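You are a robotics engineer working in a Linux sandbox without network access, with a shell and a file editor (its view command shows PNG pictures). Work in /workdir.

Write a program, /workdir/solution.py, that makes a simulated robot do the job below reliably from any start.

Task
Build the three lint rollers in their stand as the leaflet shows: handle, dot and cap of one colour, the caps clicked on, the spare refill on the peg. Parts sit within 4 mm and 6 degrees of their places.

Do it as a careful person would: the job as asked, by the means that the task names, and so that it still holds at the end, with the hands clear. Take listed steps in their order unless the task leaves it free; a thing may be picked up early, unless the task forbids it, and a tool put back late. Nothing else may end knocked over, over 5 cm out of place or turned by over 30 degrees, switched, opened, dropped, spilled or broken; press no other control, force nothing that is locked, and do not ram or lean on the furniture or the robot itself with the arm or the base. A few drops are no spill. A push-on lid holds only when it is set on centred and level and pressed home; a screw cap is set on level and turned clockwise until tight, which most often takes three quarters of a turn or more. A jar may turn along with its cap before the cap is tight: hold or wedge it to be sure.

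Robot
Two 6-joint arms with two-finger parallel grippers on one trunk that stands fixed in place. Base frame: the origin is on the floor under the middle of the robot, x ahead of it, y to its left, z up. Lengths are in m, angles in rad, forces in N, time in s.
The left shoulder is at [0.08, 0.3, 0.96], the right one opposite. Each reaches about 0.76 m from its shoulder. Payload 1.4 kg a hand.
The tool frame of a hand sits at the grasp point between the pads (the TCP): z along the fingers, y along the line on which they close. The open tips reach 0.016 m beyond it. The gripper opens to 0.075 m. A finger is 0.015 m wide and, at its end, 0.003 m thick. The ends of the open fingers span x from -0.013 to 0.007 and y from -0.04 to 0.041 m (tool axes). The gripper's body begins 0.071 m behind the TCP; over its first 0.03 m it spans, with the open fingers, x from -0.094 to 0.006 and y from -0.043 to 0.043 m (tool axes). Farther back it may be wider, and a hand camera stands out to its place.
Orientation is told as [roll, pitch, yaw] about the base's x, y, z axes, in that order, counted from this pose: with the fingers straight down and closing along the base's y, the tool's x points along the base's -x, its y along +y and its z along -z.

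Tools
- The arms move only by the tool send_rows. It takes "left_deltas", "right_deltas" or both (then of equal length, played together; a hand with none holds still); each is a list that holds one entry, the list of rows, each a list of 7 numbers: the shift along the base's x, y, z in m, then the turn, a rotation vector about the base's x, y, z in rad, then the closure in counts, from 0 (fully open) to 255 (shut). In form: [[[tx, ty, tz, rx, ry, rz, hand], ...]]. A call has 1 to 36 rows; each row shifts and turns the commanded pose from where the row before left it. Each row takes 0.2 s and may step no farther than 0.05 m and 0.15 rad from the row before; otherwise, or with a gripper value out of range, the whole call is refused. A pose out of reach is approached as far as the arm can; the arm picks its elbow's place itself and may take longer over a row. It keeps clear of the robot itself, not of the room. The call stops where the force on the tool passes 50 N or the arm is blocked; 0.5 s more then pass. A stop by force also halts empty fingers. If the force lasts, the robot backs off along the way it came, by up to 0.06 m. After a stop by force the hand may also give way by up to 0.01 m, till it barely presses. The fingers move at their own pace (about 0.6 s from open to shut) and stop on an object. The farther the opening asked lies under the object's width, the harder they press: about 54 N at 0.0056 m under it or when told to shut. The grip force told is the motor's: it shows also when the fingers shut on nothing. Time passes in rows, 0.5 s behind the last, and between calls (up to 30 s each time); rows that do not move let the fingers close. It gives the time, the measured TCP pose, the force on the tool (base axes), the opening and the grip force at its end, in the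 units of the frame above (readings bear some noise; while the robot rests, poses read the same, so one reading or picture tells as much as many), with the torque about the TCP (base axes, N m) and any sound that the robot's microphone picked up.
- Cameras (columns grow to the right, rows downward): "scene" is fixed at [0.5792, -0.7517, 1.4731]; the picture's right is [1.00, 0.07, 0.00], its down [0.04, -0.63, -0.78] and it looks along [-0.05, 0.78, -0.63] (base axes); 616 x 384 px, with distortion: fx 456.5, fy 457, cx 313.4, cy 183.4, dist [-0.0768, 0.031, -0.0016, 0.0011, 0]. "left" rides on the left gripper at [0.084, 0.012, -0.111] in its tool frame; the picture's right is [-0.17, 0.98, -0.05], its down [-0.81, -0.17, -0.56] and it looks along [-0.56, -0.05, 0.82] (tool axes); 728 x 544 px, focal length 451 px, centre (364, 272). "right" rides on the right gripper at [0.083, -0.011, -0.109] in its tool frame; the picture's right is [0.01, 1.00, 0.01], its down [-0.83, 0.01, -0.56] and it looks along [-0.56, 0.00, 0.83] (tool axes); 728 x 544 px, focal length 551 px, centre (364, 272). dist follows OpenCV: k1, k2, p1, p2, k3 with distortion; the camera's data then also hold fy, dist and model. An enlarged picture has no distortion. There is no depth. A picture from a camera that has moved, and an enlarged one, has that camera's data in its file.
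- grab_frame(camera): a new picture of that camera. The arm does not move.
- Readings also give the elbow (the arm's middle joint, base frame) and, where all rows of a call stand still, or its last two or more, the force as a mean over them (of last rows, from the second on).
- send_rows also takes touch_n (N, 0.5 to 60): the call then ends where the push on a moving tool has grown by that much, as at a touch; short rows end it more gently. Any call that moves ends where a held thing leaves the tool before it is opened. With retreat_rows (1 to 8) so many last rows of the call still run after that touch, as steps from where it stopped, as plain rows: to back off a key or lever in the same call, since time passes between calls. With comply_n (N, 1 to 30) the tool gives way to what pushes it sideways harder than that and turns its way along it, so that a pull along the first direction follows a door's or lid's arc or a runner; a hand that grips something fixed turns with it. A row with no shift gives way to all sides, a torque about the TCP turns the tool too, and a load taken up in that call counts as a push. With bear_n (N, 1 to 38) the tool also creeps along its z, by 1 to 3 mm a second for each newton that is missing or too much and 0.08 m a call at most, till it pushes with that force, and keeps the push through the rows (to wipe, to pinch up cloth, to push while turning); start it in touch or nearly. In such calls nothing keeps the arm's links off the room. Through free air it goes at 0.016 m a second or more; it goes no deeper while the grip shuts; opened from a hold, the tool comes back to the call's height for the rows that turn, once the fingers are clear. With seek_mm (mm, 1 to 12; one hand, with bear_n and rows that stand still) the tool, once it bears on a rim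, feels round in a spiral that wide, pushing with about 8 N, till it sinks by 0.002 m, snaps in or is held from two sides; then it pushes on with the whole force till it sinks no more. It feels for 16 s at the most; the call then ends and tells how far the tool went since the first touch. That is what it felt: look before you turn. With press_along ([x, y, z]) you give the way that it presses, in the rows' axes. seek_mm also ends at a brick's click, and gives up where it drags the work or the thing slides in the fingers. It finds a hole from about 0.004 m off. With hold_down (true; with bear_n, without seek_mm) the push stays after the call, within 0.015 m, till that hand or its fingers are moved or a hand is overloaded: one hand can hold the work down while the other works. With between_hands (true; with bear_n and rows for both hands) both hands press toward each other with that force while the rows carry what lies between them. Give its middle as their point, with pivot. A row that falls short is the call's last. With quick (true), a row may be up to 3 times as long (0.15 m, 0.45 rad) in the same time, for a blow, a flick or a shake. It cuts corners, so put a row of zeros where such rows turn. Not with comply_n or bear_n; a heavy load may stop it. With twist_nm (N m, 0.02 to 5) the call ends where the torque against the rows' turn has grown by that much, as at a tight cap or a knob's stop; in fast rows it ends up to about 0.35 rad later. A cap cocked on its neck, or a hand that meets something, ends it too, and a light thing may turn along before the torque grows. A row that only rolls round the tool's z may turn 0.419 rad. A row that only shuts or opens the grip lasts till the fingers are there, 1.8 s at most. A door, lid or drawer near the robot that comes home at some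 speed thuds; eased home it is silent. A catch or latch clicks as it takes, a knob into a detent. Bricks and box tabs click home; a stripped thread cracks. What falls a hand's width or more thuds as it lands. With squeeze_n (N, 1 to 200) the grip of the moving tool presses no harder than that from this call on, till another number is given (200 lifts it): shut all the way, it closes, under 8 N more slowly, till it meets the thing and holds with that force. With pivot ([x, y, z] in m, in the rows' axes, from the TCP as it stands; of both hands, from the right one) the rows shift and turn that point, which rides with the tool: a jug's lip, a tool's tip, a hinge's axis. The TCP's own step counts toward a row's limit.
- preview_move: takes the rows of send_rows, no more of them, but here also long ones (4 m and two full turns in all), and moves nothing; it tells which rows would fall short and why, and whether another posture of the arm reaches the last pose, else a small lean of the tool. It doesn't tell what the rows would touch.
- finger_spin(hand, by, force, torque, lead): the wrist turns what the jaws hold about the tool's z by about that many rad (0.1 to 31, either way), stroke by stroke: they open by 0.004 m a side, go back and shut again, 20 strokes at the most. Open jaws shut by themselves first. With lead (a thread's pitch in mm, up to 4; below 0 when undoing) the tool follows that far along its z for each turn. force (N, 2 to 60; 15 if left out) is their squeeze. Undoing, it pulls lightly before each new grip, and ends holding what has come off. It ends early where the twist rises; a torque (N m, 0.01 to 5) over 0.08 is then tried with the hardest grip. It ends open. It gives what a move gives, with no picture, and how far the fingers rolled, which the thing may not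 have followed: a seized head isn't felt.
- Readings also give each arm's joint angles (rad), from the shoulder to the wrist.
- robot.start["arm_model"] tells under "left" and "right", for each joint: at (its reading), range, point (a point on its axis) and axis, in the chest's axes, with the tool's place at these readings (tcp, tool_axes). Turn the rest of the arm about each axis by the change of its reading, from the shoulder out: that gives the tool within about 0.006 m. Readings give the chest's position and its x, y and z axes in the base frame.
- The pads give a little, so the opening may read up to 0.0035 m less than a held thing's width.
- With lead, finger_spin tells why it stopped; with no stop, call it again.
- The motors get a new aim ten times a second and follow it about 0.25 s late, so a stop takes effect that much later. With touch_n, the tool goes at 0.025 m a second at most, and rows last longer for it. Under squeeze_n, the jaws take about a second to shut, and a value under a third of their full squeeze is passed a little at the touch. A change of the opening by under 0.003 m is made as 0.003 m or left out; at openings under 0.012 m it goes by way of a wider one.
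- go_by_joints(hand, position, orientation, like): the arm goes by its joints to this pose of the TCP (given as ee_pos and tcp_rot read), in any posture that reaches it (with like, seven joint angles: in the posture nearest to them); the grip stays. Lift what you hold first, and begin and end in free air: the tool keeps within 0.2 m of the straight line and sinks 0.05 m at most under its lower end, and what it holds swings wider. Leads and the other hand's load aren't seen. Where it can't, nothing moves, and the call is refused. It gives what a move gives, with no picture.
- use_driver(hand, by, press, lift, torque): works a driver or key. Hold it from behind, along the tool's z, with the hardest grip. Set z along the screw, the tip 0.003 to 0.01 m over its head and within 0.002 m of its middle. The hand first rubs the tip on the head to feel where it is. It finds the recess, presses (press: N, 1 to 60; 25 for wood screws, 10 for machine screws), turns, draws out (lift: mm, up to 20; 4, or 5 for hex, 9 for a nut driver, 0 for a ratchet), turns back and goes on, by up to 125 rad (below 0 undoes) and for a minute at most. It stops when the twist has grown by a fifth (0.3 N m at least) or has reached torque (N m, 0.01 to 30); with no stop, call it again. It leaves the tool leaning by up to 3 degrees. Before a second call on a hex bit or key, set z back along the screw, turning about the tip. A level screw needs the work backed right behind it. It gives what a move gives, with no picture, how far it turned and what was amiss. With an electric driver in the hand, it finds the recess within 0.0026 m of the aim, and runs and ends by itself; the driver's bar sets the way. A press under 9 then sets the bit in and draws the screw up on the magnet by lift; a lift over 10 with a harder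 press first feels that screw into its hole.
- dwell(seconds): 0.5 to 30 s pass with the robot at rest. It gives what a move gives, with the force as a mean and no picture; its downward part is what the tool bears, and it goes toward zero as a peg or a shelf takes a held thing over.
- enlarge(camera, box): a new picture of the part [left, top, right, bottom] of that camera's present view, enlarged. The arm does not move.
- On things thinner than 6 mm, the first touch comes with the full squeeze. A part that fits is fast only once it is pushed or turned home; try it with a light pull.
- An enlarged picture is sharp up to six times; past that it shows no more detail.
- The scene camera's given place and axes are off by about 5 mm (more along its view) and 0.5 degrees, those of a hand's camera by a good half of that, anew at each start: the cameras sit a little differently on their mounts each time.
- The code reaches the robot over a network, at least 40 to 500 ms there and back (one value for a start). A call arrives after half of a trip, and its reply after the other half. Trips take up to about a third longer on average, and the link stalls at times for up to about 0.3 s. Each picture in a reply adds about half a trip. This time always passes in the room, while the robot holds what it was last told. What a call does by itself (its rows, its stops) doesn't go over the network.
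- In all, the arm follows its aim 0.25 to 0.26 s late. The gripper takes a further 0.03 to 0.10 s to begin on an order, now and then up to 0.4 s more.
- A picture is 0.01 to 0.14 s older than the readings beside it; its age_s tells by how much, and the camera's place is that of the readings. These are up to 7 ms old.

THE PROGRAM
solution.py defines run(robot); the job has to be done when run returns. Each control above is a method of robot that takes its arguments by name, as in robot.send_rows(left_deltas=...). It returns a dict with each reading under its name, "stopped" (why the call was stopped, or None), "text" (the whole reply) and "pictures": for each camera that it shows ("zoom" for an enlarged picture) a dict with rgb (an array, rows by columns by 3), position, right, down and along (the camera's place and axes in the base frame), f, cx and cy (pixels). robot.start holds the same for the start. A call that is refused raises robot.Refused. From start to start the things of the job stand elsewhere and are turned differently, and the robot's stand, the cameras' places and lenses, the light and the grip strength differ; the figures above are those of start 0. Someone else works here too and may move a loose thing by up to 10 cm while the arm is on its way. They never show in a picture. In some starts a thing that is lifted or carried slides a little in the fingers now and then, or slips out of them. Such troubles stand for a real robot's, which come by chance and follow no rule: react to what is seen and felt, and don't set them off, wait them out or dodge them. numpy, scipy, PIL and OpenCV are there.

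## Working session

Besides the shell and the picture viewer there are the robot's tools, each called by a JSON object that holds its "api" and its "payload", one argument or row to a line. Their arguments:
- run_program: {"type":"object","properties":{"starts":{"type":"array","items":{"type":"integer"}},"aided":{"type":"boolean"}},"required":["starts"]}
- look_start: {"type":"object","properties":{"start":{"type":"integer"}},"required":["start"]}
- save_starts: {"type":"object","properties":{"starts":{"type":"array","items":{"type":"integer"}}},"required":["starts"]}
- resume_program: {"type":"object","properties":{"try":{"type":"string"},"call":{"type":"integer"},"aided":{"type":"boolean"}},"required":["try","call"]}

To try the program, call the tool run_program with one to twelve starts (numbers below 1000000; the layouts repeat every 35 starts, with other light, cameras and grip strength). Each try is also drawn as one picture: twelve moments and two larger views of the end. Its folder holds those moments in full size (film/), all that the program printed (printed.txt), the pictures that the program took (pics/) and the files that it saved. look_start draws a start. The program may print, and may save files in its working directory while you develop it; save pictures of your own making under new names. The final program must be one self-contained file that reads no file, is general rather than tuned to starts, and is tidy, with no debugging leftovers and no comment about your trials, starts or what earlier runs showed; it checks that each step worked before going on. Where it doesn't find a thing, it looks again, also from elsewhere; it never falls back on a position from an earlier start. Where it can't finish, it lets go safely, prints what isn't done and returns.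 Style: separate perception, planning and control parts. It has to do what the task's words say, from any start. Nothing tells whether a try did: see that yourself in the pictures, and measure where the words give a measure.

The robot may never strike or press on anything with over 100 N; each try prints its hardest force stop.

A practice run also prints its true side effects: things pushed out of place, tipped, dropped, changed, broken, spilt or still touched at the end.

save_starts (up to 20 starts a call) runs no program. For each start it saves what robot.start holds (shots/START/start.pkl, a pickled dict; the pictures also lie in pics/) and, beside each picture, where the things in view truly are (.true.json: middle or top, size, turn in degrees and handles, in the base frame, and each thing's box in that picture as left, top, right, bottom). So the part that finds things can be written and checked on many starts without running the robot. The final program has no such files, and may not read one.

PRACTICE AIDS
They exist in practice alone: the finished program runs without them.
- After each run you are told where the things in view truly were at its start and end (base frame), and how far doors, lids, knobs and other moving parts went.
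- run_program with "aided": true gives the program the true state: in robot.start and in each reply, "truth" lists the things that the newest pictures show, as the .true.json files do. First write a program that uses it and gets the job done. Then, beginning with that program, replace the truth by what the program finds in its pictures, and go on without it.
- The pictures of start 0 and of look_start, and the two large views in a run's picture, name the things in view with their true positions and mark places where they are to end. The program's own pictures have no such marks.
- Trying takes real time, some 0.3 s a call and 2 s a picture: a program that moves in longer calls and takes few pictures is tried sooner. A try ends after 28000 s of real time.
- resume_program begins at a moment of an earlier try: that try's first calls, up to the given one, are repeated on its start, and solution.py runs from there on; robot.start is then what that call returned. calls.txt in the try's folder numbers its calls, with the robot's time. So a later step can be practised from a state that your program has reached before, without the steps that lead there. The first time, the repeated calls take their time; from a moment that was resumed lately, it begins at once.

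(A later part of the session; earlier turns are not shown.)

```bash
cd /workdir; wc -l dev/src/*.py; ls dev; ls runs | tail -20
```

```text
   350 dev/src/a_geometry.py
   235 dev/src/b_estimate.py
   425 dev/src/c_vision.py
   478 dev/src/d_planning.py
   124 dev/src/e_control.py
   140 dev/src/f_scout.py
   226 dev/src/g_handling.py
   160 dev/src/h_job.py
  2138 total
__pycache__
a4.py
a5.py
a6.py
a7.py
a8.py
an1.py
an2.py
an3.py
at.py
ba.pkl
build.py
cam.py
dbg.py
ed.py
exp.py
f2.py
f3.py
feas.py
h1.py
h2.py
h3.py
hook.py
kin.py
mont.py
mot.py
rj.py
rp.py
s1.py
s2.py
s3.py
s4.py
s5.py
sol.py
src
src_012
top.py
truth.py
tw.py
vis0.py
005_start0
007_start0
007_start3
008_start0
009_start0
010_start0
010_start17
010_start2
010_start9
011_start10
011_start13
011_start15
011_start18
011_start3
011_start6
012_start0
012_start6
013_start0
013_start3
013_start6
```

```bash
cd /workdir; cat dev/src/a_geometry.py dev/src/b_estimate.py
```

```text
"""Builds three lint rollers in their stand and puts the spare refill on the peg.

Geometry    poses, the arms' kinematics and the shapes of the kit and the hand.
Perception  fits the shapes' outlines to the pictures. One Kalman filter holds the places of all parts
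            together with the errors of the arms and cameras.
Planning    chooses grips, places to regrip, viewpoints and paths that keep clear of everything.
Control     drives the soft joints to true poses and presses with a given force.
Job         takes the leaflet's steps in their order and checks each of them.
"""
import itertools
from dataclasses import dataclass, field, replace

import cv2
import numpy as np
from scipy.spatial.transform import Rotation

# ======================================================================================================
# Geometry
# ======================================================================================================

MM = 0.001
DEG = np.pi / 180
X, Y, Z = np.eye(3)
FINGERS_DOWN = np.diag([-1.0, 1.0, -1.0])
SIDES = ("left", "right")
JOINTS = [0, 1, 3, 4, 5, 6]  # the readings list seven joints, of which the third is fixed
FULL_OPENING = 0.075


def length(v):
    return np.linalg.norm(v, axis=-1)


def unit(v):
    v = np.asarray(v, float)
    return v / np.maximum(length(v), 1e-12)[..., None]


def wrapped(angle):
    return (angle + np.pi) % (2 * np.pi) - np.pi


def rotation(vector):
    """Rotation matrices of rotation vectors."""
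    vector = np.asarray(vector, float)
    angle = length(vector)[..., None, None]
    cross = np.cross(np.eye(3), unit(vector)[..., None, :])
    return np.eye(3) + np.sin(angle) * cross + (1 - np.cos(angle)) * cross @ cross


def pose(position=(0, 0, 0), axes=np.eye(3)):
    position = np.asarray(position, float)
    result = np.zeros(np.broadcast_shapes(position.shape[:-1], axes.shape[:-2]) + (4, 4))
    result[..., :3, :3], result[..., :3, 3], result[..., 3, 3] = axes, position, 1
    return result


def invert(T):
    axes = np.swapaxes(T[..., :3, :3], -1, -2)
    return pose(-(axes @ T[..., :3, 3:])[..., 0], axes)


def transform(T, points):
    return points @ np.swapaxes(T[..., :3, :3], -1, -2) + T[..., None, :3, 3]


def local(T, point):
    return (point - T[:3, 3]) @ T[:3, :3]


def shifted(T, shift):
    return pose(T[..., :3, 3] + shift, T[..., :3, :3])


def nudged(T, twist):
    """T shifted by twist[:3] and turned about its own origin by twist[3:]."""
    return pose(T[:3, 3] + twist[..., :3], rotation(twist[..., 3:]) @ T[:3, :3])


def twist_between(a, b):
    return np.r_[b[:3, 3] - a[:3, 3], Rotation.from_matrix(b[:3, :3] @ a[:3, :3].T).as_rotvec()]


def aligned(T, axis):
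    """T turned the shortest way so that its z lies along the axis."""
    normal = np.cross(T[:3, 2], axis) + 1e-9 * T[:3, 0]
    return nudged(T, np.r_[0, 0, 0, unit(normal) * np.arctan2(length(normal), T[:3, 2] @ axis)])


def angle_between(a, b):
    return np.arccos(np.clip(np.sum(unit(a) * unit(b), axis=-1), -1, 1))


def hand_axes(heading, pitch):
    """Tool axes with the fingers along the heading, pitched below the horizon, closing level."""
    turn = rotation(np.multiply.outer(heading, Z))
    return turn @ rotation(np.multiply.outer(np.subtract(pitch, np.pi / 2), Y)) @ FINGERS_DOWN


END_OVER_END = pose(axes=rotation(np.pi * X))


class Kinematics:
    """One arm as its motors tell it. Joint vectors and poses may be stacked."""

    def __init__(self, start, side):
        model = start["arm_model"][side]
        chest = pose(start["chest position"], np.array(start["chest axes"]).T)
        self.zero = np.array(model["at"])[JOINTS]
        self.low, self.high = np.array(model["range"])[JOINTS].T
        self.points = transform(chest, np.array(model["point"])[JOINTS])
        self.axes = unit(np.array(model["axis"])[JOINTS] @ chest[:3, :3].T)
        self.tool = chest @ pose(model["tcp"], Rotation.from_matrix(np.array(model["tool_axes"]).T).as_matrix())
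        self.wrist = self.points[5] + self.axes[5] * ((self.points[4] - self.points[5]) @ self.axes[5])
        ahead = np.cross(self.axes[1], Z)
        self.heading = np.arctan2(ahead[1], ahead[0])
        in_plane = [complex((p - self.points[0]) @ ahead, p[2]) for p in (*self.points[1:4], self.wrist)]
        self.shoulder, self.bones = in_plane[0], np.diff(in_plane)
        self.straight = self.zero[2] + np.angle(self.bones[1] / self.bones[0])

    def links(self, q):
        """How each link has moved from the model's posture."""
        turns = rotation((q - self.zero)[..., None] * self.axes)
        steps = pose(self.points - (turns @ self.points[..., None])[..., 0], turns)
        return list(itertools.accumulate(np.moveaxis(steps, -3, 0), np.matmul))

    def forward(self, q):
        return self.links(q)[5] @ self.tool

    def inverse(self, T):
        """Joint angles with the elbow up; NaN where the pose is out of reach."""
        wrist = T[..., :3, :3] @ local(self.tool, self.wrist) + T[..., :3, 3]
        ahead = unit((wrist - self.points[0]) * [1, 1, 0])
        hand = np.exp(1j * np.arctan2(T[..., 2, 2], np.sum(T[..., :3, 2] * ahead, axis=-1)))
        upper, fore, last = abs(self.bones)
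        span = np.sum((wrist - self.points[0]) * ahead, axis=-1) + 1j * wrist[..., 2] - last * hand - self.shoulder
        cosine = (upper ** 2 + abs(span) ** 2 - fore ** 2) / (2 * upper * abs(span))
        elbow = upper * np.exp(1j * (np.angle(span) + np.arccos(np.clip(cosine, -1, 1))))
        pitch = [-np.angle(now / before) for now, before in zip((elbow, span - elbow, hand), self.bones)]
        swing = np.arctan2(ahead[..., 1], ahead[..., 0]) - self.heading
        carried = rotation(swing[..., None] * Z) @ rotation(pitch[2][..., None] * self.axes[1])
        rest = np.swapaxes(carried, -1, -2) @ T[..., :3, :3] @ self.tool[:3, :3].T
        yaw_axis, roll_axis = self.axes[4:]
        across = np.cross(yaw_axis, roll_axis)
        yaw = np.arctan2(rest @ roll_axis @ across, rest @ roll_axis @ roll_axis)
        roll = np.arctan2(rest @ across @ yaw_axis, rest @ yaw_axis @ yaw_axis)
        q = self.zero + np.stack([swing * self.axes[0, 2], pitch[0], pitch[1] - pitch[0], pitch[2] - pitch[1],
                                  yaw, roll], axis=-1)
        middle = (self.low + self.high) / 2
        return np.where((abs(cosine) < 1)[..., None], middle + wrapped(q - middle), np.nan)

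    def hinges(self, q):
        """The links' motions, and a point on each joint's axis with its direction."""
        links = np.stack(self.links(q), axis=-3)
        pivots = transform(links, self.points[:, None])[..., 0, :]
        return links, pivots, (links[..., :3, :3] @ self.axes[..., None])[..., 0]

    def jacobian(self, q, point):
        """Twist of a point on the hand for a unit turn of each joint."""
        _, pivots, axes = self.hinges(q)
        return np.r_[np.cross(axes, point - pivots).T, axes.T]

    def gravity(self, q):
        """Rough torques of the arm's own weight on its joints."""
        links, pivots, axes = self.hinges(q)
        p = self.points
        centres = np.array([p[0], (p[1] + p[2]) / 2, (p[2] + p[3]) / 2, p[4], p[5], (p[5] + self.tool[:3, 3]) / 2])
        weights = 9.81 * np.triu(np.tile([0, 1.5, 1.0, 0.47, 0.4, 0.7], (6, 1)))
        levers = weights @ transform(links, centres[:, None])[..., 0, :] - weights.sum(axis=1)[:, None] * pivots
        return np.cross(levers, axes)[..., 2]


class Lathe:
    """A surface turned about z. Its profile (radius, height in mm) runs with the material on its left."""

    def __init__(self, profile, creases=(), at=(0, 0, 0)):
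        self.profile = np.array(profile) * MM
        self.creases = creases  # corners of the profile that show as a line when both their sides are seen
        self.at = np.array(at) * MM
        steps = np.diff(self.profile, axis=0)
        self.lengths = length(steps)
        self.normals = unit(steps[:, ::-1] * [1, -1])

    def contour(self, eye, spacing):
        """Points, tangents and outward normals of the lines that are seen from the eye."""
        eye = eye - self.at
        away = max(np.hypot(*eye[:2]), 1e-6)
        rows = []  # radius, height, angle from the eye's side, normal (radial, axial), whether it runs round
        for (start, end), normal, size in zip(itertools.pairwise(self.profile), self.normals, self.lengths):
            count = int(size / spacing + 0.3)
            cosine = (start[0] - normal[1] * (eye[2] - start[1]) / normal[0]) / away if normal[0] > 0.3 else 1
            if abs(cosine) < 1:
                for k, sign in itertools.product(range(count), (1, -1)):
                    rows.append([[*(start + (end - start) * (k + 0.5) / count), sign * np.arccos(cosine), *normal, 0]])
        for corner, (before, after) in enumerate(itertools.pairwise(self.normals), 1):
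            radius, height = self.profile[corner]
            angles = np.linspace(0, 2 * np.pi, max(8, int(2 * np.pi * radius / spacing)), endpoint=False)
            facing = [n[0] * (away * np.cos(angles) - radius) + n[1] * (eye[2] - height) > 0 for n in (before, after)]
            convex = before[0] * after[1] > before[1] * after[0]
            keep = (facing[0] != facing[1]) & convex | facing[0] & facing[1] & (corner in self.creases)
            ring = np.tile([radius, height, 0, *unit(before + after), 1], (keep.sum(), 1))
            ring[:, 2] = angles[keep]
            rows.append(ring)
        radius, height, angle, radial, axial, runs_round = np.concatenate(rows).T[..., None]
        angle = angle + np.arctan2(eye[1], eye[0])
        out = np.cos(angle) * X + np.sin(angle) * Y
        tangents = np.where(runs_round, np.cross(Z, out), radial * Z - axial * out)
        return self.at + radius * out + height * Z, tangents, radial * out + axial * Z

    def hides(self, eye, points):
        """Whether the surface lies between the eye and each point."""
        rays, eye = points - eye, eye - self.at
        (r0, z0), (r1, z1) = self.profile[:-1].T, self.profile[1:].T
        rise = np.where(z1 == z0, 1e-5, z1 - z0)
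        slope = (r1 - r0) / rise
        radius, growth = r0 + slope * (eye[2] - z0), slope * rays[:, 2:]
        a = np.sum(rays[:, :2] ** 2, axis=1)[:, None] - growth ** 2
        b = (rays[:, :2] @ eye[:2])[:, None] - radius * growth
        square = b * b - a * (eye[:2] @ eye[:2] - radius ** 2)
        t = (np.multiply.outer([1, -1], np.sqrt(abs(square))) - b) / a
        along = (eye[2] + t * rays[:, 2:] - z0) / rise
        return ((square > 0) & (t > 0) & (t < 1) & (along >= 0) & (along <= 1)).any(axis=(0, 2))


class Plate:
    """A plate with rounded edges that lies on z = 0 (sizes in mm)."""

    def __init__(self, size, rounding):
        self.half, self.rounding = np.array(size) * MM / 2, rounding * MM
        self.centre = self.half * Z

    def contour(self, eye, spacing):
        rows = [np.zeros((0, 3, 3))]
        for side, face in itertools.product((X, -X, Y, -Y), (Z, -Z)):
            tangent = np.cross(side, face)
            middle = self.centre + (side + face) * (self.half - self.rounding)
            normal = unit(np.cross(tangent, eye - middle))
            if (normal @ side) * (normal @ face) > 0:
                normal *= np.sign(normal @ side)
                reach = abs(tangent) @ self.half - 2 * self.rounding
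                rows.append([[middle + self.rounding * normal + k * tangent, tangent, normal]
                             for k in np.arange(-reach, reach, 2 * spacing)])
        return np.swapaxes(np.concatenate(rows), 0, 1)

    def hides(self, eye, points):
        normals = np.r_[np.eye(3), -np.eye(3)]
        return crosses_solid(normals, normals @ self.centre + np.tile(self.half - self.rounding / 2, 2), eye, points)


def crosses_solid(normals, offsets, eye, points):
    """Whether the sight lines from the eye to the points pass through a convex solid."""
    slopes = (points - eye) @ normals.T + 1e-12
    t = (offsets - normals @ eye) / slopes
    return np.where(slopes < 0, t, 0).max(axis=1).clip(0) < np.where(slopes > 0, t, 1).min(axis=1).clip(None, 1)


@dataclass
class Shape:
    """A kind of part at its nominal size; the kit's common scale is measured at run time."""
    surfaces: list
    hull: np.ndarray  # upright cylinders that contain it: x, y, bottom, top, radius

    def __post_init__(self):
        self.hull = np.array(self.hull) * MM
        self.top, self.radius = self.hull[:, 3].max(), self.hull[:, 4].max()
        self.reach = np.max(length(self.hull[:, :2]) + np.hypot(self.top, self.hull[:, 4]))


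SOCKETS = np.array([(4.8, 101.0, 0), (4.8, 33.67, 0), (4.8, -33.67, 0)])
DOTS = SOCKETS + (-31.7, 0, 11.2)
PEG = np.array((4.8, -101.0, 0))
PLATE_TOP, SOCKET_TOP, PEG_TOP = 11.2, 40.0, 53.5
PLATE = Plate((80.5, 269, PLATE_TOP), 2)
FLANGE_TOP = -3.8  # above the handle's middle
CAP_DEPTH = 7.0  # how far the rod goes into the cap
BOARD = MM * np.array([(-178, -360), (120, 360)])  # its corners, from where the stand is set out on it
BOARD_THICKNESS = 5.8 * MM

SHAPES = {
    "handle": Shape(
        [Lathe([(0, -100), (7.5, -100), (9.5, -98), (9.5, -70), (10.4, -66), (11.7, -47), (10.8, -29), (8.9, -15),
                (9.3, -7.6), (21, -7.6), (22.2, -6.1), (22.2, FLANGE_TOP), (3.65, FLANGE_TOP), (3.65, 97),
                (1.8, 100), (0, 100)])],
        [(0, 0, -100, -7.6, 11.5), (0, 0, -7.6, FLANGE_TOP, 22.3), (0, 0, FLANGE_TOP, 100, 3.7)]),
    "drum": Shape(
        [Lathe([(4.1, 0), (4.1, -46), (5.8, -48), (15.5, -48), (17.4, -45.5), (17.4, 45.5), (15.5, 48), (5.8, 48),
                (4.1, 46), (4.1, 0)], creases=(2, 7))],
        [(0, 0, -48, 48, 17.4)]),
    "refill": Shape(
        [Lathe([(18.4, 0), (18.4, -48), (22.6, -48), (22.6, 48), (18.4, 48), (18.4, 0)], creases=(1, 4))],
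        [(0, 0, -48, 48, 22.6)]),
    "cap": Shape(
        [Lathe([(0, -7.7), (21, -7.7), (21, -5), (12, -4.5), (12, 6.6), (10.6, 7.8), (0, 7.8)])],
        [(0, 0, -7.7, -4.7, 21), (0, 0, -4.7, 7.7, 12)]),
    "stand": Shape(
        [PLATE]
        + [Lathe([(0, PLATE_TOP), (14.7, PLATE_TOP), (14.7, SOCKET_TOP), (11.7, SOCKET_TOP), (9.7, SOCKET_TOP - 1.4),
                  (9.7, PLATE_TOP)], creases=(2, 4), at=socket) for socket in SOCKETS]
        + [Lathe([(0, 0), (7.55, 0), (7.55, 0.3), (0, 0.3)], at=dot) for dot in DOTS]
        + [Lathe([(0, PLATE_TOP), (16.9, PLATE_TOP), (16.9, 47), (13.5, PEG_TOP), (0, PEG_TOP)], at=PEG)],
        [(x, y, 0, SOCKET_TOP, 14.7) for x, y, _ in SOCKETS] + [(*PEG[:2], 0, PEG_TOP, 17)]),
}


def finger_balls():
    """Balls (x, y, z, radius) that fill a finger, in tool axes with y counted from its pad."""
    rows = [(14, -5, 2), (9.5, -8, 2), (4.5, -11, 2.5), (-1, -15, 2.8), (-7.5, -19, 3.5), (-15, -23, 5),
            (-25, -28, 7), (-37, -37, 10), (-54, -66, 14)]
    balls = [(x, radius, z, radius) for z, back, radius in rows
             for x in np.linspace(6.5 - radius, back, 2 + int((6.5 - radius - back) / (2.6 * radius)))]
    return np.array(balls + [(-84, 14, -64, 12)]) * MM


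FINGER_BALLS = finger_balls()
PALM_BALLS = MM * np.array([(x, y, -80, 19) for x in (-7, -32, -57, -81) for y in (-31, -10, 10, 31)]
                           + [(-44, 0, z, 33) for z in (-112, -135, -158, -180)] + [(-78, 0, -105, 22)])


def hand_balls(opening, camera):
    """Balls that fill the hand and its camera, in tool axes."""
    finger = FINGER_BALLS + [0, opening / 2, 0, 0]
    housing = camera[:3, 3] - 0.013 * camera[:3, 2]
    bracket = np.linspace([-0.012, 0, housing[2], 0.009], [*housing, 0.009], 7, endpoint=False)
    return np.r_[finger, finger * [1, -1, 1, 1], PALM_BALLS, bracket, [[*housing, 0.021]]]


def arm_balls(kinematics):
    """For some links, the balls that fill them in the model's posture."""
    shoulder, elbow, pitch_joint = kinematics.points[1:4]
    above = unit(np.cross(pitch_joint - elbow, kinematics.axes[1]))
    motor = kinematics.wrist + 0.058 * unit(kinematics.points[4] - kinematics.wrist)
    return {1: np.linspace([*shoulder, 0.05], [*elbow, 0.05], 5)[2:],
            2: np.linspace([*(elbow + 0.055 * above), 0.045], [*pitch_joint, 0.047], 6),
            3: np.array([[*motor, 0.05]])}


def move_balls(T, balls):
    centres = transform(T, balls[..., :3])
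    return np.concatenate([centres, np.broadcast_to(balls[..., 3:], centres.shape[:-1] + (1,))], axis=-1)


def hand_hides(eye, points, opening, margin):
    """Whether the fingers or the palm lie between the eye and the points (all in tool axes)."""
    palm = np.r_[np.eye(3), -np.eye(3)], np.array([0.008, 0.045, -0.062, 0.095, 0.045, 0.1]) + margin
    hidden = crosses_solid(*palm, eye, points)
    normals = np.array([X, Z, -Z, (-0.76, 0, 0.65), -Y, (0, 0.955, 0.297)])
    offsets = np.array([0.006, 0.016, 0.071, 0.0145, -opening / 2, 0.955 * opening / 2 + 0.0076]) + margin
    for mirror in (1, -1):
        hidden |= crosses_solid(normals * [1, mirror, 1], offsets, eye, points)
    return hidden
# ======================================================================================================
# Perception: what is known about the arms and the parts
# ======================================================================================================

def spread(shift, turn):
    """Standard deviations of a twist, given in mm and degrees."""
    return np.r_[np.broadcast_to(shift, 3) * MM, np.broadcast_to(turn, 3) * DEG]


def twist_at(point, origin):
    """The matrix that tells a twist about the origin as a twist about the point."""
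    matrix = np.eye(6)
    matrix[:3, 3:] = np.cross(np.eye(3), origin - point)
    return matrix


def camera_pose(picture):
    axes = np.array([picture["right"], picture["down"], picture["along"]]).T
    return pose(picture["position"], Rotation.from_matrix(axes).as_matrix())


class Arm:
    """An arm's readings and the errors that lie between them and its true pose."""
    MOUNT, OFFSET, SAG, BASE, PLAY = (slice(6 * k, 6 * k + 6) for k in range(5))
    PLAY_SPREAD = DEG * np.array([0.12, 0.06, 0.06, 0.08, 0.12, 0.1])
    SPREAD = np.r_[spread(3, 0.3), DEG * np.array([0.7, 0.7, 0.7, 3, 3, 3]),
                   DEG * np.array([0.001, 0.04, 0.06, 0.2, 0.3, 0.3]), spread((6, 4, 2), (0.3, 0.4, 0.2)), PLAY_SPREAD]

    def __init__(self, start, side, slots):
        self.side, self.slots = side, slots
        self.kinematics = Kinematics(start, side)
        self.links = arm_balls(self.kinematics)
        self.errors = np.zeros(len(self.SPREAD))
        self.errors[self.SAG] = DEG * np.array([0, 0.045, 0.045, 0.3, 0.4, 0.3])
        self.errors[self.BASE] = spread((0, 0, -2.5), (0, -1, 0))
        self.read(start)
        self.bracket = invert(self.kinematics.forward(self.joints)) @ camera_pose(start["pictures"][side])

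    def read(self, reply):
        """Takes the joint angles, refined by the tool's pose, which is told more finely."""
        q = np.array(reply[f"{self.side}_joint angles"])[JOINTS]
        told = pose(reply[f"{self.side}_ee_pos"],
                    Rotation.from_euler("xyz", reply[f"{self.side}_tcp_rot"]).as_matrix() @ FINGERS_DOWN)
        jacobian = self.kinematics.jacobian(q, told[:3, 3])
        gap = twist_between(self.kinematics.forward(q), told)
        self.joints = q + jacobian.T @ np.linalg.solve(jacobian @ jacobian.T + np.diag([1e-4] * 3 + [0.1] * 3), gap)
        self.opening = reply[f"{self.side}_gripper_width"]

    @property
    def mount(self):
        """The camera's pose in tool axes."""
        return nudged(self.bracket, self.errors[self.MOUNT])

    @property
    def base(self):
        foot = pose(self.kinematics.points[0])
        return nudged(foot, self.errors[self.BASE]) @ invert(foot)

    def bend(self, q):
        """True less read joint angles."""
        return self.errors[self.OFFSET] + self.errors[self.SAG] * self.kinematics.gravity(q) + self.errors[self.PLAY]

    def tool(self, q=None):
        """The tool's true pose at these readings, or now."""
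        q = self.joints if q is None else q
        return self.base @ self.kinematics.forward(q + self.bend(q))

    def solve(self, tool):
        """The readings at which the tool truly has this pose; NaN where it is out of reach."""
        q = self.kinematics.inverse(invert(self.base) @ tool)
        return q - self.bend(q - self.errors[self.OFFSET])

    def balls(self, q, hand):
        """Balls that fill the arm at these readings, with those of its hand, which are given in tool axes."""
        links = [self.base @ link for link in self.kinematics.links(q + self.bend(q))]
        balls = [move_balls(links[index], balls) for index, balls in self.links.items()]
        return np.concatenate(balls + [move_balls(links[5] @ self.kinematics.tool, hand)], axis=-2)

    def sensitivity(self, point):
        """Twist of a point on the hand for a unit change of each error."""
        joints = self.kinematics.jacobian(self.joints + self.bend(self.joints), local(self.base, point))
        return np.hstack([np.zeros((6, 6)), joints, joints * self.kinematics.gravity(self.joints),
                          twist_at(point, self.kinematics.points[0]), joints])


@dataclass(eq=False)
class Body:
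    kind: str
    pose: np.ndarray  # in the frame of its carrier, if it has one
    slots: np.ndarray
    tints: list = field(default_factory=list)  # as it was seen in each picture
    carrier: object = None  # the arm that holds it or the body that it sits on
    misses: int = 0  # pictures in a row that should have shown it and did not

    @property
    def shape(self):
        return SHAPES[self.kind]


class World:
    """A Kalman filter over the kit's scale, the errors of cameras and arms, and the poses of all bodies."""

    def __init__(self, start):
        self.covariance = np.zeros((0, 0))
        self.scale, self.scale_slot = 1.0, self.allot([0.03])[0]
        self.scene_error, self.scene_slots = np.zeros(6), self.allot(spread(7, 0.5))
        self.scene_camera = camera_pose(start["pictures"]["scene"])
        self.arms = {side: Arm(start, side, self.allot(Arm.SPREAD)) for side in SIDES}
        self.bodies = []
        self.stand = None
        self.board = None  # its frame
        self.searching = True  # parts may stand anywhere on the table

    def allot(self, deviations):
        self.covariance = np.pad(self.covariance, (0, len(deviations)))
        slots = np.arange(len(self.covariance))[-len(deviations):]
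        self.loosen(slots, deviations)
        return slots

    def loosen(self, slots, deviations):
        self.covariance[slots, slots] += np.square(deviations)

    def restate(self, slots, matrix):
        """Replaces these entries of the state by a linear map of the whole state."""
        self.covariance[slots] = matrix @ self.covariance
        self.covariance[:, slots] = self.covariance @ matrix.T

    def add(self, kind, place, deviations):
        self.bodies.append(Body(kind, place, self.allot(deviations)))
        return self.bodies[-1]

    def put(self, body, place, deviations, carrier=None):
        """Forgets where the body was and takes it to be at this place, in its carrier's frame."""
        body.pose, body.carrier, body.misses = place, carrier, 0
        self.restate(body.slots, np.zeros((6, len(self.covariance))))
        self.loosen(body.slots, deviations)

    def hand_to(self, body, carrier):
        """From now on the body moves with this carrier, or with none."""
        place = self.place(body)
        frame, matrix = self.place(carrier), self.sensitivity(body, place[:3, 3])
        matrix -= self.sensitivity(carrier, place[:3, 3])
        self.restate(body.slots, np.kron(np.eye(2), frame[:3, :3].T) @ matrix)
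        body.pose, body.carrier = invert(frame) @ place, carrier

    def centre_in_hand(self, body):
        """Shutting fingers bring a part's axis into the plane midway between them."""
        self.loosen(body.slots, spread((1, 4, 1), 3))
        axis, middle = body.pose[:3, 2], body.pose[:3, 3]
        lever = -(middle @ axis) * axis
        matrix = np.zeros((2, len(self.covariance)))
        matrix[:, body.slots] = [[*Y, *np.cross(lever, Y)], [0, 0, 0, *np.cross(axis, Y)]]
        self.assume(matrix, -np.array([(middle + lever)[1], axis[1]]), [0.6 * MM, 1 * DEG])

    def read(self, reply):
        """Takes new readings. The play of a joint that has moved is no longer known."""
        for arm in self.arms.values():
            before = arm.joints
            arm.read(reply)
            moved = abs(arm.joints - before)
            kept = np.exp(-np.maximum(moved + moved.max() / 3 - 0.001, 0) / 0.02)
            arm.errors[Arm.PLAY] *= kept
            slots = arm.slots[Arm.PLAY]
            self.restate(slots, kept[:, None] * np.eye(len(self.covariance))[slots])
            self.loosen(slots, np.sqrt(1 - kept ** 2) * Arm.PLAY_SPREAD)

    def other(self, arm):
        return next(other for other in self.arms.values() if other is not arm)

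    def present(self, kind=None):
        return [body for body in self.bodies if kind in (None, body.kind)]

    def carried(self, carrier, kind=None):
        return [body for body in self.present(kind) if body.carrier is carrier]

    def place(self, thing):
        """The pose of a body or of an arm's tool in the base frame."""
        if isinstance(thing, Body):
            return self.place(thing.carrier) @ thing.pose
        return thing.tool() if thing else np.eye(4)

    def on_stand(self, point):
        """Where a point of the stand (mm at nominal size) is."""
        return transform(self.stand.pose, np.atleast_2d(point) * MM * self.scale)[0]

    def support_height(self, points):
        """The height of the table, the board or the stand's plate under these points."""
        on_board, on_stand = (local(frame, points)[..., :2] / self.scale for frame in (self.board, self.stand.pose))
        over_board = np.all((on_board > BOARD[0]) & (on_board < BOARD[1]), axis=-1)
        over_plate = np.all(abs(on_stand) < PLATE.half[:2], axis=-1)
        return self.stand.pose[2, 3] + np.where(over_plate, PLATE_TOP * MM, -BOARD_THICKNESS * ~over_board)

    def camera(self, name):
        if name == "scene":
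            return nudged(self.scene_camera, self.scene_error)
        return self.arms[name].tool() @ self.arms[name].mount

    def sensitivity(self, thing, point):
        """Twist of a point on a body, hand or camera for a unit change of each entry of the state."""
        matrix = np.zeros((6, len(self.covariance)))
        if isinstance(thing, Arm):
            matrix[:, thing.slots] = thing.sensitivity(point)
        elif thing is not None:
            if isinstance(thing, Body):
                carrier, slots, place = thing.carrier, thing.slots, self.place(thing)
            else:
                carrier, place = self.arms.get(thing), self.camera(thing)
                slots = carrier.slots[Arm.MOUNT] if carrier else self.scene_slots
            matrix = self.sensitivity(carrier, point)
            matrix[:, slots] = twist_at(point, place[:3, 3]) @ np.kron(np.eye(2), self.place(carrier)[:3, :3])
        return matrix

    def doubt(self, a, b, point):
        """Covariance of the twist of one thing against another at a point."""
        matrix = self.sensitivity(a, point) - self.sensitivity(b, point)
        return matrix @ self.covariance @ matrix.T

    def update(self, matrix, information, pull):
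        """Takes in a measurement with the log likelihood  pull z - z information z / 2  of  z = matrix state."""
        shared = self.covariance @ matrix.T
        gain = shared @ np.linalg.inv(np.eye(len(pull)) + information @ matrix @ shared)
        self.covariance -= gain @ information @ shared.T
        self.covariance = (self.covariance + self.covariance.T) / 2
        change = gain @ pull
        self.scale += change[self.scale_slot]
        self.scene_error += change[self.scene_slots]
        for arm in self.arms.values():
            arm.errors += change[arm.slots]
        for body in self.bodies:
            body.pose = nudged(body.pose, change[body.slots])

    def assume(self, matrix, values, deviations):
        """Takes in that  matrix state = values."""
        information = np.diag(np.broadcast_to(deviations, len(values)) ** -2.0)
        self.update(matrix, information, information @ values)
```

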